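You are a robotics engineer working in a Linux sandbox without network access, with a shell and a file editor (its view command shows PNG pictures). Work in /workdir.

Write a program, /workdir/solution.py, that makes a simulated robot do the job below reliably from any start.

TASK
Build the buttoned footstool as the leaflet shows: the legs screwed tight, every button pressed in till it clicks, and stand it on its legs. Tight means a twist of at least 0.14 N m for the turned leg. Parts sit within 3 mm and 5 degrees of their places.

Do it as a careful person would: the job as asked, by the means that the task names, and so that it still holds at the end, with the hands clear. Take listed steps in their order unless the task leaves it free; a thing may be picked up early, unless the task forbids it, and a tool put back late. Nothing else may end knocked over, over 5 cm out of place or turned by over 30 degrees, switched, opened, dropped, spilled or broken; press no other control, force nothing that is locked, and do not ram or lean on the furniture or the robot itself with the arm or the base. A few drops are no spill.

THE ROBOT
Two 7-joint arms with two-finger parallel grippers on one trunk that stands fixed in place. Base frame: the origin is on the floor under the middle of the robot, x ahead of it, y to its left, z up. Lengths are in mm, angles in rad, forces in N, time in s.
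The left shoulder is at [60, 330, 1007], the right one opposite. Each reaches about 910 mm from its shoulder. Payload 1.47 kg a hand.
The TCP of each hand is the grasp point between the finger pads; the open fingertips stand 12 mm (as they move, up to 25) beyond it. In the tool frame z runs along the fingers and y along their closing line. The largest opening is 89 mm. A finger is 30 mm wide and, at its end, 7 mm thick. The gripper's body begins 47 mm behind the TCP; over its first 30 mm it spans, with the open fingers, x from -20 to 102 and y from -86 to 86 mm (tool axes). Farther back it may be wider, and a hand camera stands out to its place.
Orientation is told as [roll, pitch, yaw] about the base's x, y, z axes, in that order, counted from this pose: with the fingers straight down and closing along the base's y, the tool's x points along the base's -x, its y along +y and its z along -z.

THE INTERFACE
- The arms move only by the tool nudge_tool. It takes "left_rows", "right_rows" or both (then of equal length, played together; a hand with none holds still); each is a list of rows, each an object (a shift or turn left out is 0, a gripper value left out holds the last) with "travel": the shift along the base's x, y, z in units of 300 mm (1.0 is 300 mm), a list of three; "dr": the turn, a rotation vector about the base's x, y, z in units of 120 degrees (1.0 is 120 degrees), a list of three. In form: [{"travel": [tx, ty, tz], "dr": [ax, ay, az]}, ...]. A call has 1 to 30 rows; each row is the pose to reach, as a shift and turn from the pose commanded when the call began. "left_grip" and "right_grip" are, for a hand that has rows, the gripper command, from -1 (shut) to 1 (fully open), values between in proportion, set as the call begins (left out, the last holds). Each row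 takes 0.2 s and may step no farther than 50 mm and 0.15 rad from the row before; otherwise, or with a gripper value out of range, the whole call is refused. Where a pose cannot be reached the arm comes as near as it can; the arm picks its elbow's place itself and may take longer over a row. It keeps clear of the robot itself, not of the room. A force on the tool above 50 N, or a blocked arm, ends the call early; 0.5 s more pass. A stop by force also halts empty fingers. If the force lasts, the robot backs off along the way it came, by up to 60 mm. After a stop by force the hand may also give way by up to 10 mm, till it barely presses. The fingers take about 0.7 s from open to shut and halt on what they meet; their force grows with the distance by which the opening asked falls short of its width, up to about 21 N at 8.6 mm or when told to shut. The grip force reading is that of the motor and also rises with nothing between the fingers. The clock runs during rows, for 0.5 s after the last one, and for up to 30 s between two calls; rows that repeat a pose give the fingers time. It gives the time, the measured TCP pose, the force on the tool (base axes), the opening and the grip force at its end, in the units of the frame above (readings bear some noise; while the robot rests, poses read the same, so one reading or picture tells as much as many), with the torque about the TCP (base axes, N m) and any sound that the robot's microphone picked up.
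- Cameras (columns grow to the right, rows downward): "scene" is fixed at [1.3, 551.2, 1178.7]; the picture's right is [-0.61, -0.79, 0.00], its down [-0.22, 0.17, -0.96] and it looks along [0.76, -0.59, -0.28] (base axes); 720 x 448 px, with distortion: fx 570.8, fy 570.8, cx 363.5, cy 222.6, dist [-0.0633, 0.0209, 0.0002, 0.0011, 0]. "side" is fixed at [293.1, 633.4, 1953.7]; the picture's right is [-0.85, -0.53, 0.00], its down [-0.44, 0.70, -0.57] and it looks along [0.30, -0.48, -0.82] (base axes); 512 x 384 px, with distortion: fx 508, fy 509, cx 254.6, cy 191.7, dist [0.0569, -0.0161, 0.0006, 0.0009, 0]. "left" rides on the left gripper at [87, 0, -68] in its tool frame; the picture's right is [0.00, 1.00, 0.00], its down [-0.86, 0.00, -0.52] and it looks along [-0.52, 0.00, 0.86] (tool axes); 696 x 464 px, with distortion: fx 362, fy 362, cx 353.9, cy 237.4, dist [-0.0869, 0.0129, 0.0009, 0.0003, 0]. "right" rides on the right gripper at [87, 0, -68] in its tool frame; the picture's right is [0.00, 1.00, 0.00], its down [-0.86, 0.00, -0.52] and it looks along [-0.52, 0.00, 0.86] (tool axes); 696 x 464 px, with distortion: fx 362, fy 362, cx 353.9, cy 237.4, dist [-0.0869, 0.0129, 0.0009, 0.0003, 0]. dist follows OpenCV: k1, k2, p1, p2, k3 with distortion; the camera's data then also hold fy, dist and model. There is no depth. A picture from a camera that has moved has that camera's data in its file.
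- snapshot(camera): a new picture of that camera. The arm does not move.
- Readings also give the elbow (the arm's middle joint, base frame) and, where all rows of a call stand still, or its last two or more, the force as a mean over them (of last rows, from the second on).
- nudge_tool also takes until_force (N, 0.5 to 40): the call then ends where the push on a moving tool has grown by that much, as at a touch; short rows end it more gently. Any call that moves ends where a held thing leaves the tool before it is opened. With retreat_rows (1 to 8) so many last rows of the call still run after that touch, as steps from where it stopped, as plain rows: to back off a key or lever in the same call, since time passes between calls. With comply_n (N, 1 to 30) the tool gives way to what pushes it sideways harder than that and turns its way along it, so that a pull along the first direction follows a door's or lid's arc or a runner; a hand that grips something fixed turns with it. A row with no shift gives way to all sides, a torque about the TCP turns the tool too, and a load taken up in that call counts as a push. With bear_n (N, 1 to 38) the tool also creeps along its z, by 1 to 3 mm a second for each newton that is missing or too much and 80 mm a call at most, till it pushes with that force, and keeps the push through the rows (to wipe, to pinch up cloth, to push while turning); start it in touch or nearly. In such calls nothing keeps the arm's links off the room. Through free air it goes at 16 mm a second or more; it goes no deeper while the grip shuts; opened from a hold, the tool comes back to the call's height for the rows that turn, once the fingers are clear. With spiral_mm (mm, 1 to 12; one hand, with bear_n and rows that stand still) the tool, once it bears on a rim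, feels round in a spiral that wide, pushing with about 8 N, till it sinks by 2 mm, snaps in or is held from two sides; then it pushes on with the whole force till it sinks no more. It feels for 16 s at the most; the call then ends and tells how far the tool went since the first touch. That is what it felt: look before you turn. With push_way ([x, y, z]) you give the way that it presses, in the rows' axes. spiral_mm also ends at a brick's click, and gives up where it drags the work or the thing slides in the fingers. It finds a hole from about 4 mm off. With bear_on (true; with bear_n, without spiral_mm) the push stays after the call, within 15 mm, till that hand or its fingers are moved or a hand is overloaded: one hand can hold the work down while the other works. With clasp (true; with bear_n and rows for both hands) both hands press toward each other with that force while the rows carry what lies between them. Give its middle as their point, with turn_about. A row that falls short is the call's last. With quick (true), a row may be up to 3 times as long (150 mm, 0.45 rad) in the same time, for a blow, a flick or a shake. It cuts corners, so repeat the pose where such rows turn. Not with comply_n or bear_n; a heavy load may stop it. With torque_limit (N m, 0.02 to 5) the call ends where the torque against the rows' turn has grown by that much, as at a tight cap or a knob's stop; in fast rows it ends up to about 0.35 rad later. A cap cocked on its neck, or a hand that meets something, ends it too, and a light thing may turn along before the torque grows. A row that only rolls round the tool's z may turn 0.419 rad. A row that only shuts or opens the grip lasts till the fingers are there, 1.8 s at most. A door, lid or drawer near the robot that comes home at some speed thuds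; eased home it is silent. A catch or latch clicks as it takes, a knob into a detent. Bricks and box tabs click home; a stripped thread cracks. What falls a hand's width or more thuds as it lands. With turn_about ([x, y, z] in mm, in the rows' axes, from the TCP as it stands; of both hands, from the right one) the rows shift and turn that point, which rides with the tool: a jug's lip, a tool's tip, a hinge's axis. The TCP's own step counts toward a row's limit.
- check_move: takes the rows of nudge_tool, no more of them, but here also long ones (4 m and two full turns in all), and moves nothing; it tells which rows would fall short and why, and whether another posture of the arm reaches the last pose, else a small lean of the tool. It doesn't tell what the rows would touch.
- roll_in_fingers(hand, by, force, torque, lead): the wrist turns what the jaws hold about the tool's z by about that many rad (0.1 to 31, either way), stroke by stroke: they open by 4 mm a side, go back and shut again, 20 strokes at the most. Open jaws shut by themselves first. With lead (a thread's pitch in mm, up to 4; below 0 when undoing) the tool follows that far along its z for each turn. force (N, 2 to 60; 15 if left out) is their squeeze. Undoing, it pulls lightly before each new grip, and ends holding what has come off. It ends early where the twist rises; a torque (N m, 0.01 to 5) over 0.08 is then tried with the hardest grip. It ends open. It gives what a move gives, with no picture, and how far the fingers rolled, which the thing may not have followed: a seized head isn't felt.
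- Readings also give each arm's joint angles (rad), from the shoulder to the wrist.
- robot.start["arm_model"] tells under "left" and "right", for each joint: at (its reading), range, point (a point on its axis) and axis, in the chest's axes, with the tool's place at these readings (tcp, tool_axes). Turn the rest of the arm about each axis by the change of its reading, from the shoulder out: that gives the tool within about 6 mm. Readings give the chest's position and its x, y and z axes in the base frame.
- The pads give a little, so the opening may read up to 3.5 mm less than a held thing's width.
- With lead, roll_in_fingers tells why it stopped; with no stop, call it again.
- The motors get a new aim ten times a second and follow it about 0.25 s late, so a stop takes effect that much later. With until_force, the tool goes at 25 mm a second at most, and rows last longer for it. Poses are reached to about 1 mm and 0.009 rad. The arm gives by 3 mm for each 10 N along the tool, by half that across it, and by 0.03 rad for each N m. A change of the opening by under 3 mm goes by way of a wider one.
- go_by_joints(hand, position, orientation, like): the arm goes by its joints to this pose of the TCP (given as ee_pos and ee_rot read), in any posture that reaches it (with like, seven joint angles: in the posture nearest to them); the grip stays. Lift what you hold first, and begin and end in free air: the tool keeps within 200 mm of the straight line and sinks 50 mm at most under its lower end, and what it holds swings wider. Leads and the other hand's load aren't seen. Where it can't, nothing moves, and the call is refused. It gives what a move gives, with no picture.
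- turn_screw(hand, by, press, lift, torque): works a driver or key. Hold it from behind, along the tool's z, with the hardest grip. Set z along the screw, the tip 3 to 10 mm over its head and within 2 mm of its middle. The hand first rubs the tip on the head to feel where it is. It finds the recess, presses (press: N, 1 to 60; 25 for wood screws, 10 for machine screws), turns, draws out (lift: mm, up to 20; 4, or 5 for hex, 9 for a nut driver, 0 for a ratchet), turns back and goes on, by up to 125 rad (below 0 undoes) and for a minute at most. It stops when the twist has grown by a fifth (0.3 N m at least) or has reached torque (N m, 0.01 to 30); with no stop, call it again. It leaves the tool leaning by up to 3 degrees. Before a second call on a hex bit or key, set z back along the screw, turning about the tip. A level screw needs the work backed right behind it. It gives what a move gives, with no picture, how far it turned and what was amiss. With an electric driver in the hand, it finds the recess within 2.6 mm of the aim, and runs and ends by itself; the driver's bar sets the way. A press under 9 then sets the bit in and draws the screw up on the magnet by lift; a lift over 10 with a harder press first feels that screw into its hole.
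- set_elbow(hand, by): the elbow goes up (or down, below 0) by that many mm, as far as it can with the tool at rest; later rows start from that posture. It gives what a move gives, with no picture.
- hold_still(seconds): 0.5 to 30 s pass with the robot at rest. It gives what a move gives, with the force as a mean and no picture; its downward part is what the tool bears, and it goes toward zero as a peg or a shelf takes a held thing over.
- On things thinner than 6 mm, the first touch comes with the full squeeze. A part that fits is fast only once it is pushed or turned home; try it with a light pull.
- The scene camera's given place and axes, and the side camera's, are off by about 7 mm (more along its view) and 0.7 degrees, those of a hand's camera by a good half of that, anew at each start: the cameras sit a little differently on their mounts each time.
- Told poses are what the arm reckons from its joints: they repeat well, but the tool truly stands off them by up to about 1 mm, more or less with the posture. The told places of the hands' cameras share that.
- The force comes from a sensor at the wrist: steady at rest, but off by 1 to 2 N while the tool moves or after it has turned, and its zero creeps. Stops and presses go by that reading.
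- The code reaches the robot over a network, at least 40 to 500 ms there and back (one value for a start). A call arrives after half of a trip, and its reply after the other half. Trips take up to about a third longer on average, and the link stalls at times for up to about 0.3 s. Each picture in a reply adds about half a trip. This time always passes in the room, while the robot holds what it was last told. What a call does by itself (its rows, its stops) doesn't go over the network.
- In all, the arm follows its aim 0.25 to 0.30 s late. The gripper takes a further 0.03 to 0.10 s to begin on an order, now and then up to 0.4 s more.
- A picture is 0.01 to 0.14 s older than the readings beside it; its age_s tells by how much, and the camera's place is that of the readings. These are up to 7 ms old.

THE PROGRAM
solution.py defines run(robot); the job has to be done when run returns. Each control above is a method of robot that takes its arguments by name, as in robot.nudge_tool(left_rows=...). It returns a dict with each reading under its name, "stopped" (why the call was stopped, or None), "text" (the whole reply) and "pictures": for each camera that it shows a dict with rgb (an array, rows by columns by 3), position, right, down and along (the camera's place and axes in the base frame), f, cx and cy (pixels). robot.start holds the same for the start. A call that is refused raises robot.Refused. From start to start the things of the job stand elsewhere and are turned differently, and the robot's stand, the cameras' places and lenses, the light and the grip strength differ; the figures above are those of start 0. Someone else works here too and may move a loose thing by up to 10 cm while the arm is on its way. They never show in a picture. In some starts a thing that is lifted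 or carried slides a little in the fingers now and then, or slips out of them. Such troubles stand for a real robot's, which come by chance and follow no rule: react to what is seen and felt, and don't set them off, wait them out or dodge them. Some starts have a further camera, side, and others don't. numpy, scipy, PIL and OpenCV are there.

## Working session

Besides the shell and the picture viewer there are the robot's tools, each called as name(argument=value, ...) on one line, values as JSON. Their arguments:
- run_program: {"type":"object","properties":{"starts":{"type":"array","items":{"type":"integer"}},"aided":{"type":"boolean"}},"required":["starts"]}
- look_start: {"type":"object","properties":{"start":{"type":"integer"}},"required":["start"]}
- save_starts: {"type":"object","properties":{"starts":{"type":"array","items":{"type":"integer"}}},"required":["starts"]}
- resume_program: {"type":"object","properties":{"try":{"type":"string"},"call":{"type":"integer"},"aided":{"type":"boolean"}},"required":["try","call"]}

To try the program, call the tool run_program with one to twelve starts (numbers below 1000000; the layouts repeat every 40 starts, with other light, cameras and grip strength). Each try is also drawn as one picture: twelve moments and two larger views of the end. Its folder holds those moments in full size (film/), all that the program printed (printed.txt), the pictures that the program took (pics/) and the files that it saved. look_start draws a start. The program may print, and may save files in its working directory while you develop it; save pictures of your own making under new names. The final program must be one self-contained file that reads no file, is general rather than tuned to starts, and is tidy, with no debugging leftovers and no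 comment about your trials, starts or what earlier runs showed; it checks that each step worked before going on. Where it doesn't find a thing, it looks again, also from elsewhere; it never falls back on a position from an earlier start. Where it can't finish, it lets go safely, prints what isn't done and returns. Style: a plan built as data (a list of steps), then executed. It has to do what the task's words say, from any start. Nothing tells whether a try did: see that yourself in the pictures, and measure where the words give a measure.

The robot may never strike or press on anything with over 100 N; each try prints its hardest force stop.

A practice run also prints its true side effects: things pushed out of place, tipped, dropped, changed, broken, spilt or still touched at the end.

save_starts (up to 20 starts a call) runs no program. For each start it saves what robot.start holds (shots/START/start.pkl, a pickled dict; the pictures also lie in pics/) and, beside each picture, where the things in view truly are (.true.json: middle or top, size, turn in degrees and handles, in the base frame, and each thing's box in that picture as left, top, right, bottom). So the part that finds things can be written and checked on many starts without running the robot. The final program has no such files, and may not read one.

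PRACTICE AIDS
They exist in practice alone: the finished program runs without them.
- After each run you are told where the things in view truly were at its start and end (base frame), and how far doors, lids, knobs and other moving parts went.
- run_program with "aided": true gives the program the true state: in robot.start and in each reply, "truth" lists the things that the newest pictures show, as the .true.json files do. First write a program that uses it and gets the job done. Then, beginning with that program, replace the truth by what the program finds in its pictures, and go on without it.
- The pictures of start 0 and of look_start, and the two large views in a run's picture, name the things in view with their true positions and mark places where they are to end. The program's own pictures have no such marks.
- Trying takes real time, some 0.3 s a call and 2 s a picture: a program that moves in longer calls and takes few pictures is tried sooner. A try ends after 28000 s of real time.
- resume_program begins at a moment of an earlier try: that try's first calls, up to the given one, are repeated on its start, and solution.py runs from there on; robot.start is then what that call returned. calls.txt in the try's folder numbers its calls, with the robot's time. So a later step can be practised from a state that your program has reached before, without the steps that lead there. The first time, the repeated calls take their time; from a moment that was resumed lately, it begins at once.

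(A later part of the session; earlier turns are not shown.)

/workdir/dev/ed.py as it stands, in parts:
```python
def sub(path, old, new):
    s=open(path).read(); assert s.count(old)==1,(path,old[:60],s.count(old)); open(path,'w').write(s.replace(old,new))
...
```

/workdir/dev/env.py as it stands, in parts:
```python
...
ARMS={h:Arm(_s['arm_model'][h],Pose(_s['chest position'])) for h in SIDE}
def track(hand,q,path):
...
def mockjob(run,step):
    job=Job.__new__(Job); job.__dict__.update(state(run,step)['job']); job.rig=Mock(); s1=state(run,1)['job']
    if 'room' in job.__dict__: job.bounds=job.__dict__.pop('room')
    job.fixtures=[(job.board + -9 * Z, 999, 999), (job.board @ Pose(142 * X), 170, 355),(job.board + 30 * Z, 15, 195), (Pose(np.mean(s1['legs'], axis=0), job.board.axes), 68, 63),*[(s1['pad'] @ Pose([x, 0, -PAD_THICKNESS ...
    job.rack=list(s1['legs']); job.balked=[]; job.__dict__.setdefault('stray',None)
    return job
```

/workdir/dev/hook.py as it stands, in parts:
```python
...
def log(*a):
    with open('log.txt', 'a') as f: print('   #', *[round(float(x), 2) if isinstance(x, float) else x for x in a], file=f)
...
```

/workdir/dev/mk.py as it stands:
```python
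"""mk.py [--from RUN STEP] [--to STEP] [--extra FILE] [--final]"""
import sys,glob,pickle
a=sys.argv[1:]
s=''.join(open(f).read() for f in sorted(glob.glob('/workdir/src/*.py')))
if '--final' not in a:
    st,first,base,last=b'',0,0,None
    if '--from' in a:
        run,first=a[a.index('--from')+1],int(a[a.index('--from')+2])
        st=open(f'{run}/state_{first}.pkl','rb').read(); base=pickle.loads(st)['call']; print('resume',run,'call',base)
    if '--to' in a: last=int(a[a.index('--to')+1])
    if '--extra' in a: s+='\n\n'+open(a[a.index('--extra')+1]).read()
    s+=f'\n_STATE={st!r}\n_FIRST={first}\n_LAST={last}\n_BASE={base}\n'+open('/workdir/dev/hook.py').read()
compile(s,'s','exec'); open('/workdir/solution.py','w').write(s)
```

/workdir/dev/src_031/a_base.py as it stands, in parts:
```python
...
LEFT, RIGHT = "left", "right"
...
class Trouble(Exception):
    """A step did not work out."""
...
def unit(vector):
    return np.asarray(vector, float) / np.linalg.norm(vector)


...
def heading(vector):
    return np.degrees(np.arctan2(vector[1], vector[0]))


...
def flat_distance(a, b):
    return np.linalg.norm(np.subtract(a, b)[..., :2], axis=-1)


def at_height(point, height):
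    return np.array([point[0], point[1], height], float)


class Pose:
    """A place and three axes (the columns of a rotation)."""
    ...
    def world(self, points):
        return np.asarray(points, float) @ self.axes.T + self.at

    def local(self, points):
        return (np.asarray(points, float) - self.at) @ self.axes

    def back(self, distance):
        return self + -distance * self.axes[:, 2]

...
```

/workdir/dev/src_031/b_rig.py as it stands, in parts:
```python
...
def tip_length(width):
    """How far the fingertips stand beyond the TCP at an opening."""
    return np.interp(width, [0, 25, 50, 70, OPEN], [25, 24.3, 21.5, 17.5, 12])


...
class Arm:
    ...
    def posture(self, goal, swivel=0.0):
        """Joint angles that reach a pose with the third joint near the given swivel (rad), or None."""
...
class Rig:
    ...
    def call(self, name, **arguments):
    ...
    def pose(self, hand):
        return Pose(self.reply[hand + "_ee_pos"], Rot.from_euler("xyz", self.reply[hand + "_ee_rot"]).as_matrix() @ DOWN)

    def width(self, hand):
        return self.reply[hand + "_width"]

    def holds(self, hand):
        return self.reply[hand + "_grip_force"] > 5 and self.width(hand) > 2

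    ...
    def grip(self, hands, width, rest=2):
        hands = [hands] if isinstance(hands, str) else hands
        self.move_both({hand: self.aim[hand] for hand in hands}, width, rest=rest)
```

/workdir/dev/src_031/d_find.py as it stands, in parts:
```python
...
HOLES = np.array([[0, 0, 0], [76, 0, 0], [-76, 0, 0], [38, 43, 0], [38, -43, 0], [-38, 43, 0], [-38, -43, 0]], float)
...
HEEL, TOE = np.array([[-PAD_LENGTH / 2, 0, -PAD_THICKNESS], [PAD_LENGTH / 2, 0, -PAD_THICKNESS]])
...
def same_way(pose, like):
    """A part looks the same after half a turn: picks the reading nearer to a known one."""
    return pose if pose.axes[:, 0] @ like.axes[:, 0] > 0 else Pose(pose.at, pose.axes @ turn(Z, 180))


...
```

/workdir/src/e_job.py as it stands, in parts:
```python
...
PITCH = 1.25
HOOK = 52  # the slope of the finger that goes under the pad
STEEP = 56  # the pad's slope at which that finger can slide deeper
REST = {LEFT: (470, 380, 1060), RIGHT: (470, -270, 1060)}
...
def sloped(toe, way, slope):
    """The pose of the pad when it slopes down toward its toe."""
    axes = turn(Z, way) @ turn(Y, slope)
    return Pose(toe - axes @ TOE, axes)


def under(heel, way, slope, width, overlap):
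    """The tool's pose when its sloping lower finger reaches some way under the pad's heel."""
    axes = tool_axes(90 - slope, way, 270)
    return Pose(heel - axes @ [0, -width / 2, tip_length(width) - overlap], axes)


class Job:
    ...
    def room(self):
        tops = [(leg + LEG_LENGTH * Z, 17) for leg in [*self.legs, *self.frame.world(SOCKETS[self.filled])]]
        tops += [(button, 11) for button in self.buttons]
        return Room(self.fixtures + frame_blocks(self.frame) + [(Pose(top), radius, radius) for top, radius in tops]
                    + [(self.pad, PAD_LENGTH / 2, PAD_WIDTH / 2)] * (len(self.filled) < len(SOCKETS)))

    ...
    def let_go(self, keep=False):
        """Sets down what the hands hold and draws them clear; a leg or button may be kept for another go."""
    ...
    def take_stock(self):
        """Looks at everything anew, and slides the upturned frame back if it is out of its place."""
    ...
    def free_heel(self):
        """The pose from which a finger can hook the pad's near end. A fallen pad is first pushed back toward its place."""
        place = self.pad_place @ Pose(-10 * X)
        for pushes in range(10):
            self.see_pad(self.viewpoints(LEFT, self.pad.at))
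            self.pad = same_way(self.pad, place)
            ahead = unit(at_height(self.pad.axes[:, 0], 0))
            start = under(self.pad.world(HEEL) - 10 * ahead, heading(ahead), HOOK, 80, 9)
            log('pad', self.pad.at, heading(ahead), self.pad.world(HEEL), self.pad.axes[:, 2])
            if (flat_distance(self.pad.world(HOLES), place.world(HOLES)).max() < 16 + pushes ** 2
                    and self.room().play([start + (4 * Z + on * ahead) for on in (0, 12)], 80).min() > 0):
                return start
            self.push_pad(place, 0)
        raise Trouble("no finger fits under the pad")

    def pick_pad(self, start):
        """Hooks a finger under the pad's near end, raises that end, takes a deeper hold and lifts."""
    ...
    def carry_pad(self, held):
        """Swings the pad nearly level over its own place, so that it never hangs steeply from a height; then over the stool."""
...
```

```bash
cd /workdir && cat src/d_room.py | sed -n 1,60p; cat > dev/t24.py <<'E'
exec(open('/workdir/dev/env.py').read())
for run in ('027_start44','027_start46','027_start47','027_start52','027_start58','029_start42'):
    job=mockjob(run,1); pad=same_way(job.pad,Pose(Z)); job.filled=[0,1,2,3]
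    ahead=unit(at_height(pad.axes[:,0],0)); way=heading(ahead)
    print(run,pad.at,way)
    for H in (52,44,40,36):
        start=under(pad.world(HEEL)-10*ahead,way,H,80,9)
        play=job.room().play([start+(4*Z+on*ahead) for on in (0,12)],80)
        for sw in (-0.3,0):
            q=ARMS[LEFT].posture(start+90*Z,sw)
            if q is None: print('  ',H,sw,None); continue
            toe=at_height(pad.world(TOE),job.board.at[2]); slopes=np.linspace(4,52,29)
            path=[start+h*Z for h in range(80,-1,-10)]+[under(sloped(toe,way,s).world(HEEL),way,max(s,H),80,9) for s in slopes]
            tr=track(LEFT,q,path)
            print('  ',H,sw,play,q[[2,4,5]],tr[8][0],tr[-1][0][[2,4,5]],'ey',min(t[1][3,1] for t in tr).round(),max(t[1][3,1] for t in tr).round(),'dq %.2f'%max(np.abs(a[0]-b[0]).max() for a,b in zip(tr,tr[1:])))
E
python3 dev/t24.py
```

```text
# ---------------------------------------------------------------- room for the fingers

class Room:
    """What stands on the table, as blocks: each the pose of its top, its half length and its half width."""

    def __init__(self, blocks):
        self.blocks = blocks

    def clearance(self, points):
        """How far each point is from the nearest block; below zero it is inside."""
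        gaps = np.full(np.shape(points)[:-1], np.inf)
        for top, half_length, half_width in self.blocks:
            x, y, z = np.moveaxis(top.local(points), -1, 0)
            gaps = np.minimum(gaps, np.maximum(np.maximum(np.abs(x) - half_length, np.abs(y) - half_width), z))
        return gaps

    def play(self, tools, width):
        """For each pose of a gripper, how far it is from the nearest block."""
        tip = tip_length(width)
        finger = [(0, tip - 37), (0, tip), (7, tip), (7, tip - 7), (14, tip - 9), (16, tip - 37), (24, tip - 42), (50, -45)]
        lines = [[(x, side * (width / 2 + y), z) for y, z in finger] for x in (-15, 0, 15) for side in (1, -1)]
        lines += [[(x, y, z) for x, z in ((-50, -260), (-38, -115), (-25, -47), (25, -47), (38, -115), (50, -260))]
                  for y in (-53, -26, 26, 53)]
        lines += [[(x, y, z) for x, z in ((-55, -260), (-55, -80), (-25, -47), (102, -47), (102, -90))] for y in (-18, 18)]
        hull = np.vstack([np.linspace(a, b, 2 + int(np.linalg.norm(np.subtract(a, b)) / (4 if b[2] > -30 else 14)))[1:]
                          for line in lines for a, b in zip(line, line[1:])])
        return self.clearance(np.reshape([tool.world(hull) for tool in tools], (-1, len(hull), 3))).min(1)


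def frame_blocks(frame):
    if frame.axes[2, 2] < 0.7:
        top = at_height(frame.at, frame.world(STOOL_CORNERS)[:, 2].max())
        return [(Pose(top, turn(Z, heading(frame.axes[:, 0]))), HALF_LENGTH, HALF_WIDTH)]
    return ([(frame @ Pose(-DECK_DEPTH * Z), HALF_LENGTH, HALF_WIDTH)]
            + [(frame @ Pose(side * (HALF_LENGTH - RAIL / 2) * X), RAIL / 2, HALF_WIDTH) for side in (1, -1)]
            + [(frame @ Pose(side * (HALF_WIDTH - RAIL / 2) * Y), HALF_LENGTH, RAIL / 2) for side in (1, -1)]
            + [(frame @ Pose(socket), 20, 20) for socket in SOCKETS])


def leg_grip(height, lean, way, spin, reach):
    """A tool pose in a leg's own axes, with which the fingertips reach so far past its axis."""
    axes = tool_axes(lean, way, spin)
    slant = axes[:, 0] @ turn(Z, way) @ X
    depth = (reach - abs(slant) * (15 - 10 * abs(slant))) / np.sin(np.radians(lean))
    return Pose(height * Z + axes @ [-10 * slant, 0, depth - tip_length(KNOB)], axes)


def grips_round(leg, height, leans, reaches):
    return [leg @ leg_grip(height, lean, way, spin, reach)
            for reach in reaches for lean in leans for spin in (180, 0) for way in range(0, 360, 12)]


def top_side(leg):
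    """The same leg, with its own x axis turned downward."""
    side = unit(np.cross(Z + 1e-6 * X, leg.axes[:, 2]))
    return Pose(leg.at, np.c_[np.cross(side, leg.axes[:, 2]), side, leg.axes[:, 2]])


def find_stray_leg(views, board, room):
    """The pose of a leg that is neither in the rack nor in its place, or None."""
027_start44 [746.67 289.5  815.94] -0.2479380598189144
   52 -0.3 [3.68 3.68] [-0.3   0.12 -0.05] [ 0.19  0.46 -0.09  2.31  0.12 -0.28  1.56] [-0.25  0.11  0.31] ey 298.0 301.0 dq 0.04
   52 0 [3.68 3.68] [-0.   -0.63 -0.02] [ 0.42  0.51 -0.49  2.25 -0.69 -0.31  2.37] [ 0.35 -0.42  0.34] ey 278.0 353.0 dq 0.07
   44 -0.3 [3.79 3.79] [-0.3   0.06 -0.29] [ 0.28  0.51 -0.21  2.38  0.   -0.53  1.71] [-0.17  0.04  0.31] ey 288.0 306.0 dq 0.07
   44 0 [3.79 3.79] [-0.    0.42 -0.3 ] [ 0.03  0.51  0.12  2.36  0.26 -0.54  1.4 ] [-0.49  0.34  0.33] ey 275.0 318.0 dq 0.07
   40 -0.3 [3.93 3.93] [-0.3   0.06 -0.41] [ 0.31  0.54 -0.23  2.4   0.01 -0.65  1.72] [-0.16  0.03  0.31] ey 282.0 307.0 dq 0.07
   40 0 [3.93 3.93] [ 0.    0.27 -0.42] [ 0.09  0.53  0.05  2.39  0.18 -0.66  1.49] [-0.44  0.3   0.33] ey 279.0 312.0 dq 0.08
   36 -0.3 [3.75 3.75] [-0.3   0.06 -0.54] [ 0.33  0.59 -0.25  2.41  0.02 -0.78  1.73] [-0.16  0.03  0.31] ey 276.0 307.0 dq 0.07
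   36 0 [3.75 3.75] [-0.    0.21 -0.55] [ 0.1   0.57  0.02  2.41  0.15 -0.79  1.53] [-0.43  0.29  0.32] ey 280.0 311.0 dq 0.08
027_start46 [744.41 243.24 814.62] -1.6275403003423166
   52 -0.3 [1.72 1.72] [-0.3  -0.43 -0.03] [ 0.51  0.5  -0.45  2.28 -0.41 -0.28  2.16] [ 0.05 -0.23  0.33] ey 260.0 315.0 dq 0.04
   52 0 [1.72 1.72] [-0.   -0.84  0.02] [ 0.69  0.6  -0.75  2.16 -1.05 -0.35  2.85] [ 0.41 -0.53  0.37] ey 232.0 348.0 dq 0.12
   44 -0.3 [1.84 1.84] [-0.3   0.38 -0.29] [ 0.33  0.51 -0.11  2.36  0.21 -0.52  1.57] [-0.52  0.3   0.34] ey 260.0 280.0 dq 0.07
   44 0 [1.84 1.84] [-0.    0.73 -0.31] [ 0.08  0.53  0.2   2.33  0.45 -0.56  1.26] [-0.78  0.59  0.39] ey 228.0 304.0 dq 0.08
   40 -0.3 [1.98 1.98] [-0.3   0.27 -0.41] [ 0.4   0.55 -0.19  2.38  0.15 -0.64  1.66] [-0.48  0.25  0.33] ey 263.0 278.0 dq 0.07
   40 0 [1.98 1.98] [ 0.    0.48 -0.43] [ 0.17  0.55  0.08  2.37  0.31 -0.66  1.43] [-0.72  0.52  0.37] ey 236.0 294.0 dq 0.13
   36 -0.3 [1.8 1.8] [-0.3   0.22 -0.53] [ 0.43  0.59 -0.23  2.4   0.14 -0.76  1.7 ] [-0.46  0.23  0.33] ey 255.0 275.0 dq 0.07
   36 0 [1.8 1.8] [-0.    0.37 -0.55] [ 0.21  0.58  0.04  2.39  0.26 -0.78  1.49] [-0.71  0.5   0.37] ey 238.0 293.0 dq 0.13
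027_start47 [753.98 277.16 816.78] -1.703056782127639
   52 -0.3 [3.59 3.59] [-0.3   0.3  -0.03] [ 0.14  0.48  0.02  2.27  0.31 -0.27  1.37] [-0.36  0.24  0.33] ey 284.0 305.0 dq 0.05
   52 0 [3.59 3.59] [-0.   -0.52 -0.02] [ 0.34  0.5  -0.37  2.24 -0.55 -0.28  2.2 ] [ 0.29 -0.35  0.35] ey 286.0 345.0 dq 0.05
   44 -0.3 [3.71 3.71] [-0.3  -0.03 -0.28] [ 0.31  0.52 -0.23  2.35 -0.05 -0.51  1.75] [-0.06 -0.03  0.32] ey 284.0 312.0 dq 0.07
   44 0 [3.71 3.71] [-0.    0.37 -0.28] [ 0.04  0.52  0.11  2.34  0.24 -0.53  1.4 ] [-0.41  0.3   0.34] ey 278.0 316.0 dq 0.07
   40 -0.3 [3.85 3.85] [-0.3   0.01 -0.4 ] [ 0.32  0.55 -0.24  2.37 -0.03 -0.64  1.74] [-0.07 -0.02  0.32] ey 279.0 311.0 dq 0.07
   40 0 [3.85 3.85] [ 0.    0.23 -0.41] [ 0.09  0.54  0.04  2.37  0.15 -0.64  1.5 ] [-0.36  0.25  0.33] ey 283.0 311.0 dq 0.07
   36 -0.3 [3.67 3.67] [-0.3   0.02 -0.53] [ 0.34  0.59 -0.25  2.39 -0.   -0.76  1.74] [-0.07 -0.02  0.32] ey 274.0 311.0 dq 0.07
   36 0 [3.67 3.67] [-0.    0.18 -0.53] [ 0.11  0.58  0.02  2.38  0.13 -0.77  1.53] [-0.35  0.23  0.33] ey 285.0 310.0 dq 0.07
027_start52 [746.09 294.72 816.35] -1.3313738270710493
   52 -0.3 [4.06 4.06] [-0.3   0.47 -0.03] [-0.01  0.46  0.18  2.28  0.49 -0.3   1.15] [-0.46  0.36  0.33] ey 279.0 323.0 dq 0.07
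   52 0 [4.06 4.06] [-0.   -0.4  -0.04] [ 0.26  0.47 -0.29  2.29 -0.4  -0.29  2.02] [ 0.24 -0.27  0.32] ey 299.0 344.0 dq 0.05
   44 -0.3 [4.17 4.17] [-0.3   2.35 -0.08] [ 0.69  0.52 -0.57  2.03  2.63  0.16 -0.76] [ 0.85  2.25 -0.95] ey 235.0 365.0 dq 0.19
   44 0 [4.17 4.17] [ 0.    0.22 -0.29] [ 0.04  0.5   0.06  2.38  0.14 -0.54  1.48] [-0.26  0.18  0.31] ey 298.0 320.0 dq 0.07
   40 -0.3 [4.31 4.31] [-0.3  -0.06 -0.42] [ 0.29  0.54 -0.26  2.4  -0.08 -0.66  1.76] [ 0.05 -0.1   0.31] ey 287.0 327.0 dq 0.07
   40 0 [4.31 4.31] [ 0.    0.14 -0.42] [ 0.06  0.53  0.02  2.4   0.09 -0.66  1.53] [-0.24  0.15  0.31] ey 301.0 318.0 dq 0.07
   36 -0.3 [4.14 4.14] [-0.3  -0.04 -0.54] [ 0.3   0.58 -0.26  2.42 -0.05 -0.78  1.75] [ 0.05 -0.1   0.31] ey 282.0 326.0 dq 0.07
   36 0 [4.14 4.14] [-0.    0.11 -0.55] [ 0.07  0.57  0.01  2.42  0.07 -0.79  1.55] [-0.23  0.15  0.31] ey 301.0 318.0 dq 0.07
027_start58 [763.61 245.76 817.4 ] -0.2923658280259456
   52 -0.3 [4.13 4.13] [-0.3  -0.34  0.  ] [ 0.47  0.52 -0.39  2.21 -0.32 -0.23  2.1 ] [-0.02 -0.19  0.36] ey 262.0 307.0 dq 0.04
   52 0 [4.13 4.13] [-0.   -0.77  0.05] [ 0.54  0.57 -0.57  2.11 -0.99 -0.25  2.76] [ 0.34 -0.51  0.4 ] ey 255.0 343.0 dq 0.11
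   44 -0.3 [4.24 4.24] [-0.3   0.52 -0.25] [ 0.29  0.54 -0.05  2.28  0.34 -0.48  1.46] [-0.6   0.4   0.38] ey 245.0 277.0 dq 0.07
   44 0 [4.24 4.24] [-0.    1.02 -0.28] [ 0.01  0.57  0.32  2.23  0.64 -0.55  1.07] [-0.88  0.73  0.46] ey 208.0 312.0 dq 0.10
   40 -0.3 [4.38 4.38] [-0.3   0.35 -0.37] [ 0.38  0.57 -0.17  2.31  0.21 -0.6   1.62] [-0.51  0.3   0.37] ey 256.0 272.0 dq 0.07
   40 0 [4.38 4.38] [-0.   0.6 -0.4] [ 0.16  0.57  0.12  2.29  0.4  -0.63  1.35] [-0.76  0.58  0.42] ey 225.0 293.0 dq 0.12
   36 -0.3 [4.2 4.2] [-0.3   0.28 -0.5 ] [ 0.42  0.61 -0.21  2.33  0.19 -0.71  1.67] [-0.48  0.27  0.37] ey 254.0 269.0 dq 0.07
   36 0 [4.2 4.2] [ 0.    0.46 -0.52] [ 0.2   0.6   0.06  2.32  0.32 -0.74  1.45] [-0.73  0.55  0.41] ey 229.0 290.0 dq 0.13
029_start42 [728.31 244.41 816.4 ] 1.0020921909783747
   52 -0.3 [5.35 5.35] [-0.3  -0.81  0.02] [ 0.81  0.58 -0.83  2.24 -0.95 -0.34  2.81] [ 0.19 -0.43  0.33] ey 219.0 327.0 dq 0.08
   52 0 [5.35 5.35] [-0.   -0.99  0.06] [ 0.18  0.44 -0.14  2.04 -2.01 -0.01  3.67] [ 0.3  -0.51  0.35] ey 293.0 336.0 dq 0.15
   44 -0.3 [5.47 5.47] [-0.3   0.76 -0.3 ] [ 0.32  0.49 -0.03  2.39  0.42 -0.55  1.44] [-0.9   0.61  0.37] ey 218.0 275.0 dq 0.08
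   44 0 [5.47 5.47] [-0.    0.99 -0.34] [ 0.12  0.5   0.22  2.37  0.58 -0.59  1.23] [-1.05  0.8   0.44] ey 194.0 296.0 dq 0.13
   40 -0.3 [5.61 5.61] [-0.3   0.53 -0.42] [ 0.43  0.52 -0.16  2.43  0.3  -0.66  1.59] [-0.85  0.53  0.35] ey 227.0 272.0 dq 0.10
   40 0 [5.61 5.61] [-0.    0.68 -0.45] [ 0.22  0.52  0.09  2.41  0.43 -0.69  1.4 ] [-1.03  0.77  0.42] ey 198.0 288.0 dq 0.22
   36 -0.3 [5.43 5.43] [-0.3   0.42 -0.55] [ 0.48  0.57 -0.21  2.44  0.27 -0.78  1.66] [-0.83  0.51  0.35] ey 230.0 268.0 dq 0.09
   36 0 [5.43 5.43] [-0.    0.55 -0.57] [ 0.26  0.56  0.05  2.43  0.37 -0.81  1.48] [-1.02  0.77  0.42] ey 199.0 287.0 dq 0.23
```

```bash
cd /workdir && cat dev/ed.py && python3 - <<'E'
exec(open('dev/ed.py').read())
sub(E,'HOOK = 52','HOOK = 38')
sub(E,'STEEP = 56','STEEP = 52')
sub(E,'place = self.pad_place @ Pose(-10 * X)','place = self.pad_place @ Pose(-3 * X)')
sub(E,'if (flat_distance(self.pad.world(HOLES), place.world(HOLES)).max() < 16 + pushes ** 2','if (np.abs((place.local(self.pad.world(HOLES)) - HOLES) * [1, 0.5, 0]).max() < 10 + pushes ** 2 / 2')
E
cat > dev/x6.py <<'E'
def _true_pad(job, note):
    rig = job.rig
    t = [t for t in rig.call('snapshot', camera='scene')['truth'] if 'pad' in t['name']][0]
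    c, s = np.array(t['centre']), np.radians(t['tilt'])
    heel = c + [-120*np.cos(s)-18*np.sin(s), 0, 120*np.sin(s)-18*np.cos(s)]; toe = c + [120*np.cos(s)-18*np.sin(s), 0, -120*np.sin(s)-18*np.cos(s)]
    l = rig.pose(LEFT).local(heel); w = rig.width(LEFT)
    log('RAISE', note, 'tilt', t['tilt'], 'yaw', t['yaw'], 'toe adv %.1f z %.0f' % (toe[0] - job.pad.world(TOE)[0], toe[2]), 'overlap %.1f' % (tip_length(w) - l[2]), 'gap %.1f' % (l[1] + w/2), 'from', job.pad_place.local(job.pad.at).round())
def _drop_pad(job):
    rig = job.rig
    rng = np.random.default_rng(int(job.frame.at[0] * 100))
    _travel = rig.travel; _move = rig.move
    def move(hand, goal, width=None, **o):
        deeper = o == {'step': 3} and goal.at[2] > 900
        if deeper: _true_pad(job, 'up')
        r = _move(hand, goal, width, **o)
        if deeper: _true_pad(job, 'deep')
        return r
    rig.move = move
    job.filled = [0, 1, 2, 3]; job.turn_frame = lambda q: None
    for k in range(3):
        n = [rng.integers(1, 5) if k < 2 else 4]; log('DROP at', n[0])
        def travel(hand, goal, swivel=0.0, stride=2.0):
            _travel(hand, goal, swivel, stride)
            if stride == 1 and rig.holds(LEFT):
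                n[0] -= 1
                if not n[0]:
                    if k == 2: raise Trouble('END')
                    rig.grip(LEFT, 50, rest=3); rig.grip(LEFT, 60, rest=3); rig.move(LEFT, rig.aim[LEFT].back(30)); raise Trouble('forced drop')
        rig.travel = travel
        try: job.carry_pad(job.pick_pad(job.free_heel()))
        except Trouble as e:
            log('T', e)
            if 'END' in str(e) or not ('forced' in str(e) or 'left the tool' in str(e)): print(k, str(e)[:80])
            if k == 2: break
        job.let_go(); job.take_stock()
    del job.turn_frame
PLAN = [PLAN[0], ('drop', _drop_pad, ())]
E
python3 dev/mk.py --extra dev/x6.py
```

```text
def sub(path, old, new):
    s=open(path).read(); assert s.count(old)==1,(path,old[:60],s.count(old)); open(path,'w').write(s.replace(old,new))
def between(path,a,b,new):
    s=open(path).read(); assert s.count(a)==1,(a,s.count(a)); i=s.index(a); j=s.index(b,i+1) if b else len(s); open(path,'w').write(s[:i]+new+s[j:])
A,B,C,D,E,F=['/workdir/src/'+n+'.py' for n in 'a_base b_rig c_view d_find e_job f_plan'.split()]
R='/workdir/src/d_room.py'
```

run_program(starts=[40,42,43,47,51,52], aided=true)

```text
start 40: the program ran to its end; ended at 398 s after 214 calls; force stops 0; side effects: fs pad is still touched; picture: runs/035_start40/film.png
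truly, at the start (base frame, mm): footstool frame middle [742.0, 25.0, 789.0], turned -91.0 degrees; stool pad middle [755.0, 285.0, 799.0], turned -1.0 degrees; turned leg middle [658.0, -259.0, 824.0], turned -91.0 degrees; turned leg middle [659.0, -184.0, 824.0], turned -91.0 degrees; turned leg middle [743.0, -260.0, 824.0], turned -91.0 degrees; turned leg middle [744.0, -185.0, 824.0], turned -91.0 degrees; covered button middle [582.0, 194.0, 794.0], turned -91.0 degrees; covered button middle [581.0, 138.0, 794.0], turned -91.0 degrees; covered button middle [581.0, 82.0, 794.0], turned -91.0 degrees; covered button middle [580.0, 26.0, 794.0], turned -91.0 degrees; covered button middle [579.0, -30.0, 794.0], turned -91.0 degrees; covered button middle [578.0, -86.0, 794.0], turned -91.0 degrees; covered button middle [578.0, -142.0, 794.0], turned -91.0 degrees; grey job board middle [722.0, 25.0, 779.0], turned -91.0 degrees
truly, at the end (base frame, mm): footstool frame middle [742.0, 25.0, 789.0], turned -91.0 degrees; stool pad middle [811.0, 273.0, 992.0], turned -22.0 degrees; turned leg middle [658.0, -259.0, 824.0], turned -91.0 degrees; turned leg middle [659.0, -184.0, 824.0], turned -91.0 degrees; turned leg middle [743.0, -260.0, 824.0], turned -91.0 degrees; turned leg middle [744.0, -185.0, 824.0], turned -91.0 degrees; covered button middle [583.0, 194.0, 794.0], turned -91.0 degrees; covered button middle [582.0, 138.0, 794.0], turned -91.0 degrees; covered button middle [581.0, 82.0, 794.0], turned -91.0 degrees; covered button middle [580.0, 26.0, 794.0], turned -91.0 degrees; covered button middle [580.0, -30.0, 794.0], turned -91.0 degrees; covered button middle [579.0, -86.0, 794.0], turned -91.0 degrees; covered button middle [578.0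, -142.0, 794.0], turned -91.0 degrees; grey job board middle [722.0, 25.0, 779.0], turned -91.0 degrees; leaflet middle [1056.0, 150.0, 893.0], turned -80.0 degrees
truly, parts that move: iron heat dial turns from 0 (shut) to 270 (open) degrees: 0 at the start, 0 to 0 on the way, 0 at the end
2 END
The footstool is built and stands on its legs.

start 42: the program ran to its end; ended at 299 s after 167 calls; force stops 0; side effects: fs pad is still touched; picture: runs/035_start42/film.png
truly, at the start (base frame, mm): footstool frame middle [723.0, -15.0, 789.0], turned -89.0 degrees; stool pad middle [729.0, 245.0, 799.0], turned 1.0 degrees; turned leg middle [648.0, -302.0, 824.0], turned -89.0 degrees; turned leg middle [647.0, -227.0, 824.0], turned -89.0 degrees; turned leg middle [733.0, -300.0, 824.0], turned -89.0 degrees; turned leg middle [732.0, -225.0, 824.0], turned -89.0 degrees; covered button middle [559.0, 149.0, 794.0], turned -89.0 degrees; covered button middle [560.0, 93.0, 794.0], turned -89.0 degrees; covered button middle [561.0, 37.0, 794.0], turned -89.0 degrees; covered button middle [561.0, -19.0, 794.0], turned -89.0 degrees; covered button middle [562.0, -75.0, 794.0], turned -89.0 degrees; covered button middle [563.0, -131.0, 794.0], turned -89.0 degrees; covered button middle [564.0, -187.0, 794.0], turned -89.0 degrees; grey job board middle [703.0, -16.0, 779.0], turned -89.0 degrees
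truly, at the end (base frame, mm): footstool frame middle [724.0, -16.0, 789.0], turned -89.0 degrees; stool pad middle [781.0, 231.0, 993.0], turned -24.0 degrees; turned leg middle [648.0, -302.0, 824.0], turned -89.0 degrees; turned leg middle [647.0, -227.0, 824.0], turned -89.0 degrees; turned leg middle [733.0, -300.0, 824.0], turned -89.0 degrees; turned leg middle [732.0, -225.0, 824.0], turned -89.0 degrees; covered button middle [559.0, 151.0, 794.0], turned -89.0 degrees; covered button middle [562.0, 93.0, 794.0], turned -89.0 degrees; covered button middle [562.0, 37.0, 794.0], turned -89.0 degrees; covered button middle [563.0, -19.0, 794.0], turned -89.0 degrees; covered button middle [564.0, -75.0, 794.0], turned -89.0 degrees; covered button middle [565.0, -131.0, 794.0], turned -89.0 degrees; covered button middle [565.0, -187.0, 794.0], turned -89.0 degrees; grey job board middle [704.0, -16.0, 779.0], turned -89.0 degrees
truly, parts that move: iron heat dial turns from 0 (shut) to 270 (open) degrees: 0 at the start, 0 to 0 on the way, 0 at the end
1 the fingers do not hold the pad
2 END
The footstool is built and stands on its legs.

start 43: the program ran to its end; ended at 296 s after 172 calls; force stops 0; side effects: fs pad is still touched; picture: runs/035_start43/film.png
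truly, at the start (base frame, mm): footstool frame middle [737.0, -19.0, 789.0], turned -90.0 degrees; stool pad middle [746.0, 242.0, 799.0], turned 0.0 degrees; turned leg middle [659.0, -304.0, 824.0], turned -90.0 degrees; turned leg middle [659.0, -229.0, 824.0], turned -90.0 degrees; turned leg middle [744.0, -303.0, 824.0], turned -90.0 degrees; turned leg middle [744.0, -228.0, 824.0], turned -90.0 degrees; covered button middle [575.0, 148.0, 794.0], turned -90.0 degrees; covered button middle [575.0, 92.0, 794.0], turned -90.0 degrees; covered button middle [575.0, 36.0, 794.0], turned -90.0 degrees; covered button middle [576.0, -20.0, 794.0], turned -90.0 degrees; covered button middle [576.0, -76.0, 794.0], turned -90.0 degrees; covered button middle [576.0, -132.0, 794.0], turned -90.0 degrees; covered button middle [577.0, -188.0, 794.0], turned -90.0 degrees; grey job board middle [717.0, -19.0, 779.0], turned -90.0 degrees
truly, at the end (base frame, mm): footstool frame middle [738.0, -19.0, 789.0], turned -90.0 degrees; stool pad middle [807.0, 225.0, 974.0], turned -21.0 degrees; turned leg middle [659.0, -304.0, 824.0], turned -90.0 degrees; turned leg middle [659.0, -229.0, 824.0], turned -90.0 degrees; turned leg middle [744.0, -303.0, 824.0], turned -90.0 degrees; turned leg middle [744.0, -228.0, 824.0], turned -90.0 degrees; covered button middle [576.0, 148.0, 794.0], turned -90.0 degrees; covered button middle [576.0, 92.0, 794.0], turned -90.0 degrees; covered button middle [577.0, 36.0, 794.0], turned -90.0 degrees; covered button middle [577.0, -20.0, 794.0], turned -90.0 degrees; covered button middle [577.0, -76.0, 794.0], turned -90.0 degrees; covered button middle [577.0, -132.0, 794.0], turned -90.0 degrees; covered button middle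 [577.0, -188.0, 794.0], turned -90.0 degrees; grey job board middle [718.0, -19.0, 779.0], turned -90.0 degrees
2 END
The footstool is built and stands on its legs.

start 47: the program ran to its end; ended at 302 s after 154 calls; force stops 0; side effects: fs pad is still touched; picture: runs/035_start47/film.png
truly, at the start (base frame, mm): footstool frame middle [736.0, 17.0, 789.0], turned -91.0 degrees; stool pad middle [753.0, 276.0, 799.0], turned -1.0 degrees; turned leg middle [649.0, -266.0, 824.0], turned -91.0 degrees; turned leg middle [651.0, -191.0, 824.0], turned -91.0 degrees; turned leg middle [734.0, -268.0, 824.0], turned -91.0 degrees; turned leg middle [736.0, -193.0, 824.0], turned -91.0 degrees; covered button middle [579.0, 188.0, 794.0], turned -91.0 degrees; covered button middle [577.0, 132.0, 794.0], turned -91.0 degrees; covered button middle [576.0, 76.0, 794.0], turned -91.0 degrees; covered button middle [574.0, 20.0, 794.0], turned -91.0 degrees; covered button middle [573.0, -36.0, 794.0], turned -91.0 degrees; covered button middle [572.0, -92.0, 794.0], turned -91.0 degrees; covered button middle [570.0, -148.0, 794.0], turned -91.0 degrees
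truly, at the end (base frame, mm): footstool frame middle [736.0, 17.0, 789.0], turned -92.0 degrees; stool pad middle [813.0, 263.0, 976.0], turned -22.0 degrees; turned leg middle [649.0, -266.0, 824.0], turned -92.0 degrees; turned leg middle [651.0, -191.0, 824.0], turned -92.0 degrees; turned leg middle [734.0, -268.0, 824.0], turned -92.0 degrees; turned leg middle [736.0, -193.0, 824.0], turned -92.0 degrees; covered button middle [580.0, 190.0, 794.0], turned -92.0 degrees; covered button middle [577.0, 134.0, 794.0], turned -92.0 degrees; covered button middle [575.0, 76.0, 794.0], turned -92.0 degrees; covered button middle [575.0, 20.0, 794.0], turned -92.0 degrees; covered button middle [574.0, -36.0, 794.0], turned -92.0 degrees; covered button middle [572.0, -91.0, 794.0], turned -92.0 degrees; covered button middle [571.0, -148.0, 794.0], turned -92.0 degrees; grey job board middle [717.0, 17.0, 779.0], turned -92.0 degrees
1 a pose was out of reach
2 END
The footstool is built and stands on its legs.

start 51: the program ran to its end; ended at 354 s after 193 calls; force stops 0; side effects: fs pad is still touched; picture: runs/035_start51/film.png
truly, at the start (base frame, mm): footstool frame middle [731.0, 10.0, 789.0], turned -92.0 degrees; stool pad middle [751.0, 270.0, 799.0], turned -2.0 degrees; turned leg middle [640.0, -271.0, 824.0], turned -92.0 degrees; turned leg middle [643.0, -196.0, 824.0], turned -92.0 degrees; turned leg middle [725.0, -275.0, 824.0], turned -92.0 degrees; turned leg middle [728.0, -200.0, 824.0], turned -92.0 degrees; covered button middle [576.0, 184.0, 794.0], turned -92.0 degrees; covered button middle [574.0, 128.0, 794.0], turned -92.0 degrees; covered button middle [572.0, 72.0, 794.0], turned -92.0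 degrees; covered button middle [570.0, 16.0, 794.0], turned -92.0 degrees; covered button middle [568.0, -40.0, 794.0], turned -92.0 degrees; covered button middle [565.0, -96.0, 794.0], turned -92.0 degrees; covered button middle [563.0, -152.0, 794.0], turned -92.0 degrees; grey job board middle [711.0, 11.0, 779.0], turned -92.0 degrees
truly, at the end (base frame, mm): footstool frame middle [731.0, 10.0, 789.0], turned -92.0 degrees; stool pad middle [809.0, 259.0, 991.0], turned -22.0 degrees; turned leg middle [640.0, -271.0, 824.0], turned -92.0 degrees; turned leg middle [643.0, -196.0, 824.0], turned -92.0 degrees; turned leg middle [725.0, -275.0, 824.0], turned -92.0 degrees; turned leg middle [728.0, -200.0, 824.0], turned -92.0 degrees; covered button middle [577.0, 184.0, 794.0], turned -92.0 degrees; covered button middle [575.0, 128.0, 794.0], turned -92.0 degrees; covered button middle [572.0, 72.0, 794.0], turned -92.0 degrees; covered button middle [570.0, 16.0, 794.0], turned -92.0 degrees; covered button middle [568.0, -40.0, 794.0], turned -92.0 degrees; covered button middle [566.0, -96.0, 794.0], turned -92.0 degrees; covered button middle [564.0, -152.0, 794.0], turned -92.0 degrees; grey job board middle [711.0, 11.0, 779.0], turned -92.0 degrees; leaflet middle [1035.0, 64.0, 893.0], turned -84.0 degrees
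truly, parts that move: iron heat dial turns from 0 (shut) to 270 (open) degrees: 0 at the start, 0 to 0 on the way, 0 at the end
2 END
The footstool is built and stands on its legs.

start 52: the program ran to its end; ended at 414 s after 237 calls; force stops 0; side effects: fs pad is still touched; picture: runs/035_start52/film.png
truly, at the start (base frame, mm): footstool frame middle [730.0, 35.0, 789.0], turned -91.0 degrees; stool pad middle [746.0, 295.0, 799.0], turned -1.0 degrees; turned leg middle [643.0, -247.0, 824.0], turned -91.0 degrees; turned leg middle [645.0, -172.0, 824.0], turned -91.0 degrees; turned leg middle [728.0, -250.0, 824.0], turned -91.0 degrees; turned leg middle [730.0, -175.0, 824.0], turned -91.0 degrees; covered button middle [572.0, 207.0, 794.0], turned -91.0 degrees; covered button middle [571.0, 151.0, 794.0], turned -91.0 degrees; covered button middle [570.0, 95.0, 794.0], turned -91.0 degrees; covered button middle [568.0, 39.0, 794.0], turned -91.0 degrees; covered button middle [567.0, -17.0, 794.0], turned -91.0 degrees; covered button middle [565.0, -73.0, 794.0], turned -91.0 degrees; covered button middle [564.0, -129.0, 794.0], turned -91.0 degrees; grey job board middle [710.0, 36.0, 779.0], turned -91.0 degrees
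truly, at the end (base frame, mm): footstool frame middle [729.0, 32.0, 789.0], turned -92.0 degrees; stool pad middle [805.0, 282.0, 991.0], turned -22.0 degrees; turned leg middle [643.0, -247.0, 824.0], turned -91.0 degrees; turned leg middle [645.0, -172.0, 824.0], turned -91.0 degrees; turned leg middle [728.0, -249.0, 824.0], turned -91.0 degrees; turned leg middle [730.0, -175.0, 824.0], turned -91.0 degrees; covered button middle [573.0, 207.0, 794.0], turned -91.0 degrees; covered button middle [571.0, 151.0, 794.0], turned -91.0 degrees; covered button middle [570.0, 95.0, 794.0], turned -91.0 degrees; covered button middle [569.0, 39.0, 794.0], turned -91.0 degrees; covered button middle [567.0, -17.0, 794.0], turned -91.0 degrees; covered button middle [566.0, -73.0, 794.0], turned -92.0 degrees; covered button middle [565.0, -129.0, 794.0], turned -91.0 degrees; grey job board middle [710.0, 36.0, 779.0], turned -91.0 degrees
2 END
The footstool is built and stands on its legs.
```

```bash
cd /workdir && for r in runs/035_*; do echo == $r; grep -E "RAISE|# T |DROP|# push|board touch|left the tool|out of reach" $r/log.txt | cut -c5-130; done
```

```text
== runs/035_start40
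 DROP at 3
 board touch [0.06 0.13 0.66]
 RAISE up tilt 51 yaw -1.0 toe adv 9.3 z 770 overlap 7.7 gap -0.4 from [-0.  0.  0.]
 RAISE deep tilt 51 yaw -1.0 toe adv 9.3 z 770 overlap 33.9 gap -0.5 from [-0.  0.  0.]
 T forced drop
 DROP at 4
 push left [-72.  80.   0.] 36.01
 push left [-72.  80.   0.] 27.78
 push left [-72.  80.   0.] 21.94
 push left [-72.  80.   0.] 14.29
 board touch [0.23 0.22 0.53]
 RAISE up tilt 51 yaw -13.0 toe adv 11.4 z 770 overlap 6.7 gap 1.9 from [ 3. -2. -0.]
 RAISE deep tilt 51 yaw -13.0 toe adv 11.4 z 770 overlap 32.2 gap 1.3 from [ 3. -2. -0.]
 T forced drop
 DROP at 4
 push left [-120.  -48.    0.] 54.54
 push left [-72.  80.   0.] 40.75
 push left [-72.  80.   0.] 26.48
 board touch [0.05 0.19 1.41]
 RAISE up tilt 51 yaw 0.0 toe adv 8.8 z 770 overlap 8.0 gap -0.6 from [-5. -5. -0.]
 RAISE deep tilt 51 yaw 0.0 toe adv 8.8 z 770 overlap 34.0 gap -1.2 from [-5. -5. -0.]
 T END
== runs/035_start42
 DROP at 3
 board touch [-0.24  0.34 -0.37]
 RAISE up tilt 51 yaw 1.0 toe adv 11.5 z 769 overlap 6.8 gap 0.7 from [-0. -0. -0.]
 RAISE deep tilt 51 yaw 1.0 toe adv 11.5 z 769 overlap 32.6 gap 0.2 from [-0. -0. -0.]
 T forced drop
 DROP at 3
 push left [-120.  -48.    0.] 17.44
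 board touch [-0.27 -0.16 -0.62]
 RAISE up tilt 0 yaw -1.0 toe adv 23.2 z 781 overlap -84.1 gap -166.9 from [-0.  1.  0.]
 RAISE deep tilt 0 yaw -1.0 toe adv 23.2 z 781 overlap -57.8 gap -167.7 from [-0.  1.  0.]
 T the fingers do not hold the pad
 DROP at 4
 push left [120.  48.   0.] 26.81
 push left [-72. -80.  -0.] 21.74
 board touch [ 0.03 -0.54  0.17]
 RAISE up tilt 52 yaw 1.0 toe adv 5.6 z 770 overlap 11.5 gap 0.8 from [  3. -12.  -0.]
 RAISE deep tilt 52 yaw 1.0 toe adv 5.6 z 770 overlap 37.6 gap 1.2 from [  3. -12.  -0.]
 T END
== runs/035_start43
 DROP at 3
 board touch [-0.23  0.43  1.54]
 RAISE up tilt 51 yaw 0.0 toe adv 10.7 z 769 overlap 7.1 gap 0.6 from [-0. -0.  0.]
 RAISE deep tilt 51 yaw 0.0 toe adv 10.7 z 769 overlap 33.7 gap 0.4 from [-0. -0.  0.]
 T forced drop
 DROP at 2
 push left [-120.  -48.    0.] 17.14
 board touch [ 0.22 -0.71  1.72]
 RAISE up tilt 51 yaw 1.0 toe adv 10.4 z 770 overlap 7.6 gap 0.6 from [0. 2. 0.]
 RAISE deep tilt 51 yaw 1.0 toe adv 10.4 z 769 overlap 33.2 gap 0.3 from [0. 2. 0.]
 T forced drop
 DROP at 4
 push left [ 72. -80.   0.] 17.37
 push left [-120.  -48.    0.] 14.27
 board touch [ 0.13 -0.12  1.7 ]
 RAISE up tilt 51 yaw 0.0 toe adv 10.0 z 769 overlap 7.6 gap 0.1 from [1. 8. 0.]
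 RAISE deep tilt 51 yaw 0.0 toe adv 10.0 z 770 overlap 34.3 gap 0.2 from [1. 8. 0.]
 T END
== runs/035_start47
 DROP at 2
 board touch [ 0.1  -0.03  0.68]
 RAISE up tilt 51 yaw -2.0 toe adv 9.0 z 770 overlap 7.3 gap -0.9 from [-0.  0.  0.]
 RAISE deep tilt 51 yaw -2.0 toe adv 9.0 z 770 overlap 34.2 gap -1.5 from [-0.  0.  0.]
 T forced drop
 DROP at 2
 push left [-120.  -48.    0.] 15.01
 push left [ 72. -80.   0.] 11.27
 board touch [ 0.02 -0.2   0.35]
 RAISE up tilt 53 yaw -1.0 toe adv 3.3 z 769 overlap 10.7 gap 3.2 from [1. 6. 0.]
  ! left hand out of reach, approached as far as the arm can: row 4 (row 4: the arm is stretched; short by 4.0 mm and 0.0 rad)
 T a pose was out of reach
 DROP at 4
 board touch [-0.27 -0.08  0.67]
 RAISE up tilt 51 yaw -2.0 toe adv 9.5 z 770 overlap 7.3 gap -1.3 from [-1. -0.  0.]
 RAISE deep tilt 51 yaw -2.0 toe adv 9.5 z 769 overlap 33.5 gap -1.2 from [-1. -0.  0.]
 T END
== runs/035_start51
 DROP at 3
 board touch [-0.17 -0.21  0.84]
 RAISE up tilt 51 yaw -3.0 toe adv 9.7 z 770 overlap 8.0 gap -0.3 from [-0.  0. -0.]
 RAISE deep tilt 51 yaw -3.0 toe adv 9.7 z 770 overlap 34.3 gap -0.7 from [-0.  0. -0.]
 T forced drop
 DROP at 1
 push left [-72.  80.   0.] 20.11
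 push left [-72.  80.   0.] 17.38
 board touch [-0.15  0.16  0.52]
 RAISE up tilt 51 yaw -10.0 toe adv 11.4 z 769 overlap 5.7 gap 1.1 from [-6. -6. -0.]
 RAISE deep tilt 51 yaw -10.0 toe adv 11.4 z 769 overlap 32.1 gap 0.7 from [-6. -6. -0.]
 T forced drop
 DROP at 4
 push left [ 72. -80.   0.] 21.99
 push left [ 72. -80.   0.] 20.99
 push left [-120.   -0.    0.] 16.77
 board touch [0.16 0.05 0.49]
 RAISE up tilt 51 yaw -2.0 toe adv 9.6 z 769 overlap 7.0 gap -0.4 from [-2.  0. -0.]
 RAISE deep tilt 51 yaw -2.0 toe adv 9.6 z 770 overlap 34.3 gap -0.3 from [-2.  0. -0.]
 T END
== runs/035_start52
 DROP at 4
 board touch [0.15 0.49 1.12]
 RAISE up tilt 51 yaw -1.0 toe adv 10.2 z 770 overlap 7.3 gap -0.5 from [ 0.  0. -0.]
 RAISE deep tilt 51 yaw -1.0 toe adv 10.2 z 770 overlap 33.6 gap -0.4 from [ 0.  0. -0.]
 T forced drop
 DROP at 1
 push left [ 72. -80.   0.] 30.81
 push left [ 72. -80.   0.] 30.63
 push left [ 72. -80.   0.] 30.64
 push left [ 72. -80.   0.] 30.45
 board touch [ 0.12 -0.21  0.73]
 RAISE up tilt 50 yaw -3.0 toe adv 14.0 z 771 overlap 5.0 gap -0.4 from [ -1. -29.   0.]
 RAISE deep tilt 50 yaw -3.0 toe adv 15.0 z 771 overlap 30.4 gap -0.7 from [ -1. -29.   0.]
 T forced drop
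 DROP at 4
 push left [ 72. -80.   0.] 25.01
 push left [ 72. -80.   0.] 25.48
 push left [ 72. -80.   0.] 25.41
 push left [ 72. -80.   0.] 25.08
 push left [ 72. -80.   0.] 25.27
 push left [ 72. -80.   0.] 25.28
 board touch [0.53 0.31 0.18]
 RAISE up tilt 51 yaw -11.0 toe adv 12.3 z 769 overlap 5.1 gap 1.5 from [-20. -14.   0.]
 RAISE deep tilt 51 yaw -11.0 toe adv 12.3 z 769 overlap 31.3 gap 1.4 from [-20. -14.   0.]
 T END
```

```bash
cd /workdir && f(){ sed -E 's/ T \[[^]]*\]//' | cut -c1-170; }; grep -B9 "tilt 0 yaw -1.0 toe adv 23.2 z 781 overlap -84" runs/035_start42/log.txt | f; echo; grep -B9 "RAISE up" runs/035_start42/log.txt | grep -E "nudge|go_by" | f | sed -n '1,4p;9,14p'; echo; grep -B9 -A3 "RAISE up tilt 53" runs/035_start47/log.txt | f; echo; grep -A12 "30.63" runs/035_start52/log.txt | f
```

```text
      TRUE footstool frame (724.0, -15.0, 789.0) -89.0 180 [769.0, 809.0]
      TRUE stool pad (751.0, 242.0, 799.0) -1.0 0 [781.0, 817.0]
      TRUE covered button (560.0, 149.0, 794.0) -89.0 3 [768.0, 819.0]
      TRUE covered button (561.0, 93.0, 794.0) -89.0 3 [768.0, 820.0]
      TRUE covered button (562.0, 37.0, 794.0) -89.0 3 [768.0, 820.0]
      TRUE covered button (562.0, -19.0, 794.0) -89.0 3 [768.0, 820.0]
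      TRUE covered button (563.0, -75.0, 794.0) -89.0 3 [768.0, 820.0]
      TRUE covered button (564.0, -131.0, 794.0) -89.0 3 [768.0, 820.0]
      TRUE covered button (565.0, -187.0, 794.0) -89.0 3 [768.0, 820.0]
   # RAISE up tilt 0 yaw -1.0 toe adv 23.2 z 781 overlap -84.1 gap -166.9 from [-0.  1.  0.]

33 nudge L t 60.3 [617.7, 242.7, 821.4] F [-1.3, 0.1, 0.7] w 79.7 g 0.1 q [0.5, 0.5, -0.2, 2.4, 0.3, -0.7, 1.6] ey 253
34 nudge L t 62.8 [618.0, 243.2, 815.5] F [0.1, -0.3, 0.6] w 79.7 g 0.0 q [0.5, 0.5, -0.2, 2.4, 0.3, -0.7, 1.6] ey 252
35 nudge L t 64.9 [630.2, 242.9, 816.7] F [-0.7, 0.0, -0.4] w 79.7 g 0.2 q [0.5, 0.6, -0.2, 2.4, 0.3, -0.7, 1.6] ey 252
36 nudge L t 71.5 [734.5, 245.3, 986.2] F [0.3, -0.2, -1.0] w 79.7 g 0.3 q [0.9, 0.5, -0.8, 1.8, 0.5, 0.4, 1.4] ey 231

      TRUE turned leg (734.0, -268.0, 824.0) -92.0 180 [772.0, 877.0]
      TRUE turned leg (736.0, -193.0, 824.0) -92.0 180 [772.0, 877.0]
      TRUE covered button (580.0, 190.0, 794.0) -92.0 2 [768.0, 819.0]
      TRUE covered button (577.0, 134.0, 794.0) -92.0 2 [768.0, 819.0]
      TRUE covered button (575.0, 76.0, 794.0) -92.0 3 [768.0, 820.0]
      TRUE covered button (575.0, 20.0, 794.0) -92.0 3 [768.0, 820.0]
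      TRUE covered button (574.0, -35.0, 794.0) -92.0 2 [768.0, 819.0]
      TRUE covered button (572.0, -91.0, 794.0) -92.0 2 [769.0, 819.0]
      TRUE covered button (571.0, -148.0, 794.0) -92.0 3 [768.0, 820.0]
   # RAISE up tilt 53 yaw -1.0 toe adv 3.3 z 769 overlap 10.7 gap 3.2 from [1. 6. 0.]
106 nudge L t 208.5 [765.6, 282.1, 979.6] F [0.0, -1.0, 0.0] w 80.5 g 0.1 q [-0.1, 1.2, 1.2, 0.4, 2.0, -1.1, -1.4] ey 308
      ! left hand out of reach, approached as far as the arm can: row 4 (row 4: the arm is stretched; short by 4.0 mm and 0.0 rad)
   # T a pose was out of reach

   # push left [ 72. -80.   0.] 30.63
92 go_by L t 163.6 [797.1, 168.6, 1016.2] F [-0.2, 0.3, -0.4] w 50.5 g 0.0 q [0.2, 0.7, 0.0, 1.1, -0.0, 0.9, 0.0] ey 284
93 nudge L t 166.0 [813.8, 165.0, 857.5] F [-0.1, -0.1, 0.0] w 0.0 g 22.1 q [0.2, 0.9, 0.0, 1.2, -0.1, 0.6, 0.1] ey 277
94 nudge L t 167.4 [814.1, 165.2, 837.3] F [-1.8, 0.2, 5.2] w 0.0 g 20.7 q [0.2, 0.9, 0.0, 1.2, -0.1, 0.5, 0.1] ey 277
95 nudge L t 169.2 [814.4, 168.7, 837.4] F [0.2, 0.9, 1.6] w 0.0 g 21.8 q [0.2, 0.9, 0.0, 1.2, -0.1, 0.5, 0.1] ey 279
      ! stopped in row 5 (left hand): touch
96 nudge L t 170.3 [814.1, 161.8, 837.5] F [-0.2, 0.1, 0.3] w 0.0 g 21.2 q [0.2, 0.9, 0.0, 1.2, -0.1, 0.5, 0.1] ey 276
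97 nudge L t 171.4 [813.8, 160.9, 862.5] F [0.2, 0.1, 0.1] w 0.0 g 22.3 q [0.2, 0.9, 0.0, 1.2, -0.1, 0.6, 0.1] ey 276
98 nudge L t 173.2 [797.8, 164.5, 1020.8] F [-0.3, 0.1, -0.1] w 50.5 g 0.0 q [0.2, 0.7, 0.0, 1.1, -0.0, 0.9, 0.1] ey 283
99 go_by L t 175.1 [687.2, 270.6, 985.1] F [-0.1, 0.2, -0.2] w 50.5 g 0.0 q [0.1, 0.2, 0.0, 1.9, -0.0, 0.5, 0.0] ey 320
100 snap left
   # pad [744.65 265.07 816.08] -2.63 [624.64 270.77 780.59] [ 0.   -0.01  1.  ]
   # push left [ 72. -80.   0.] 30.64
```

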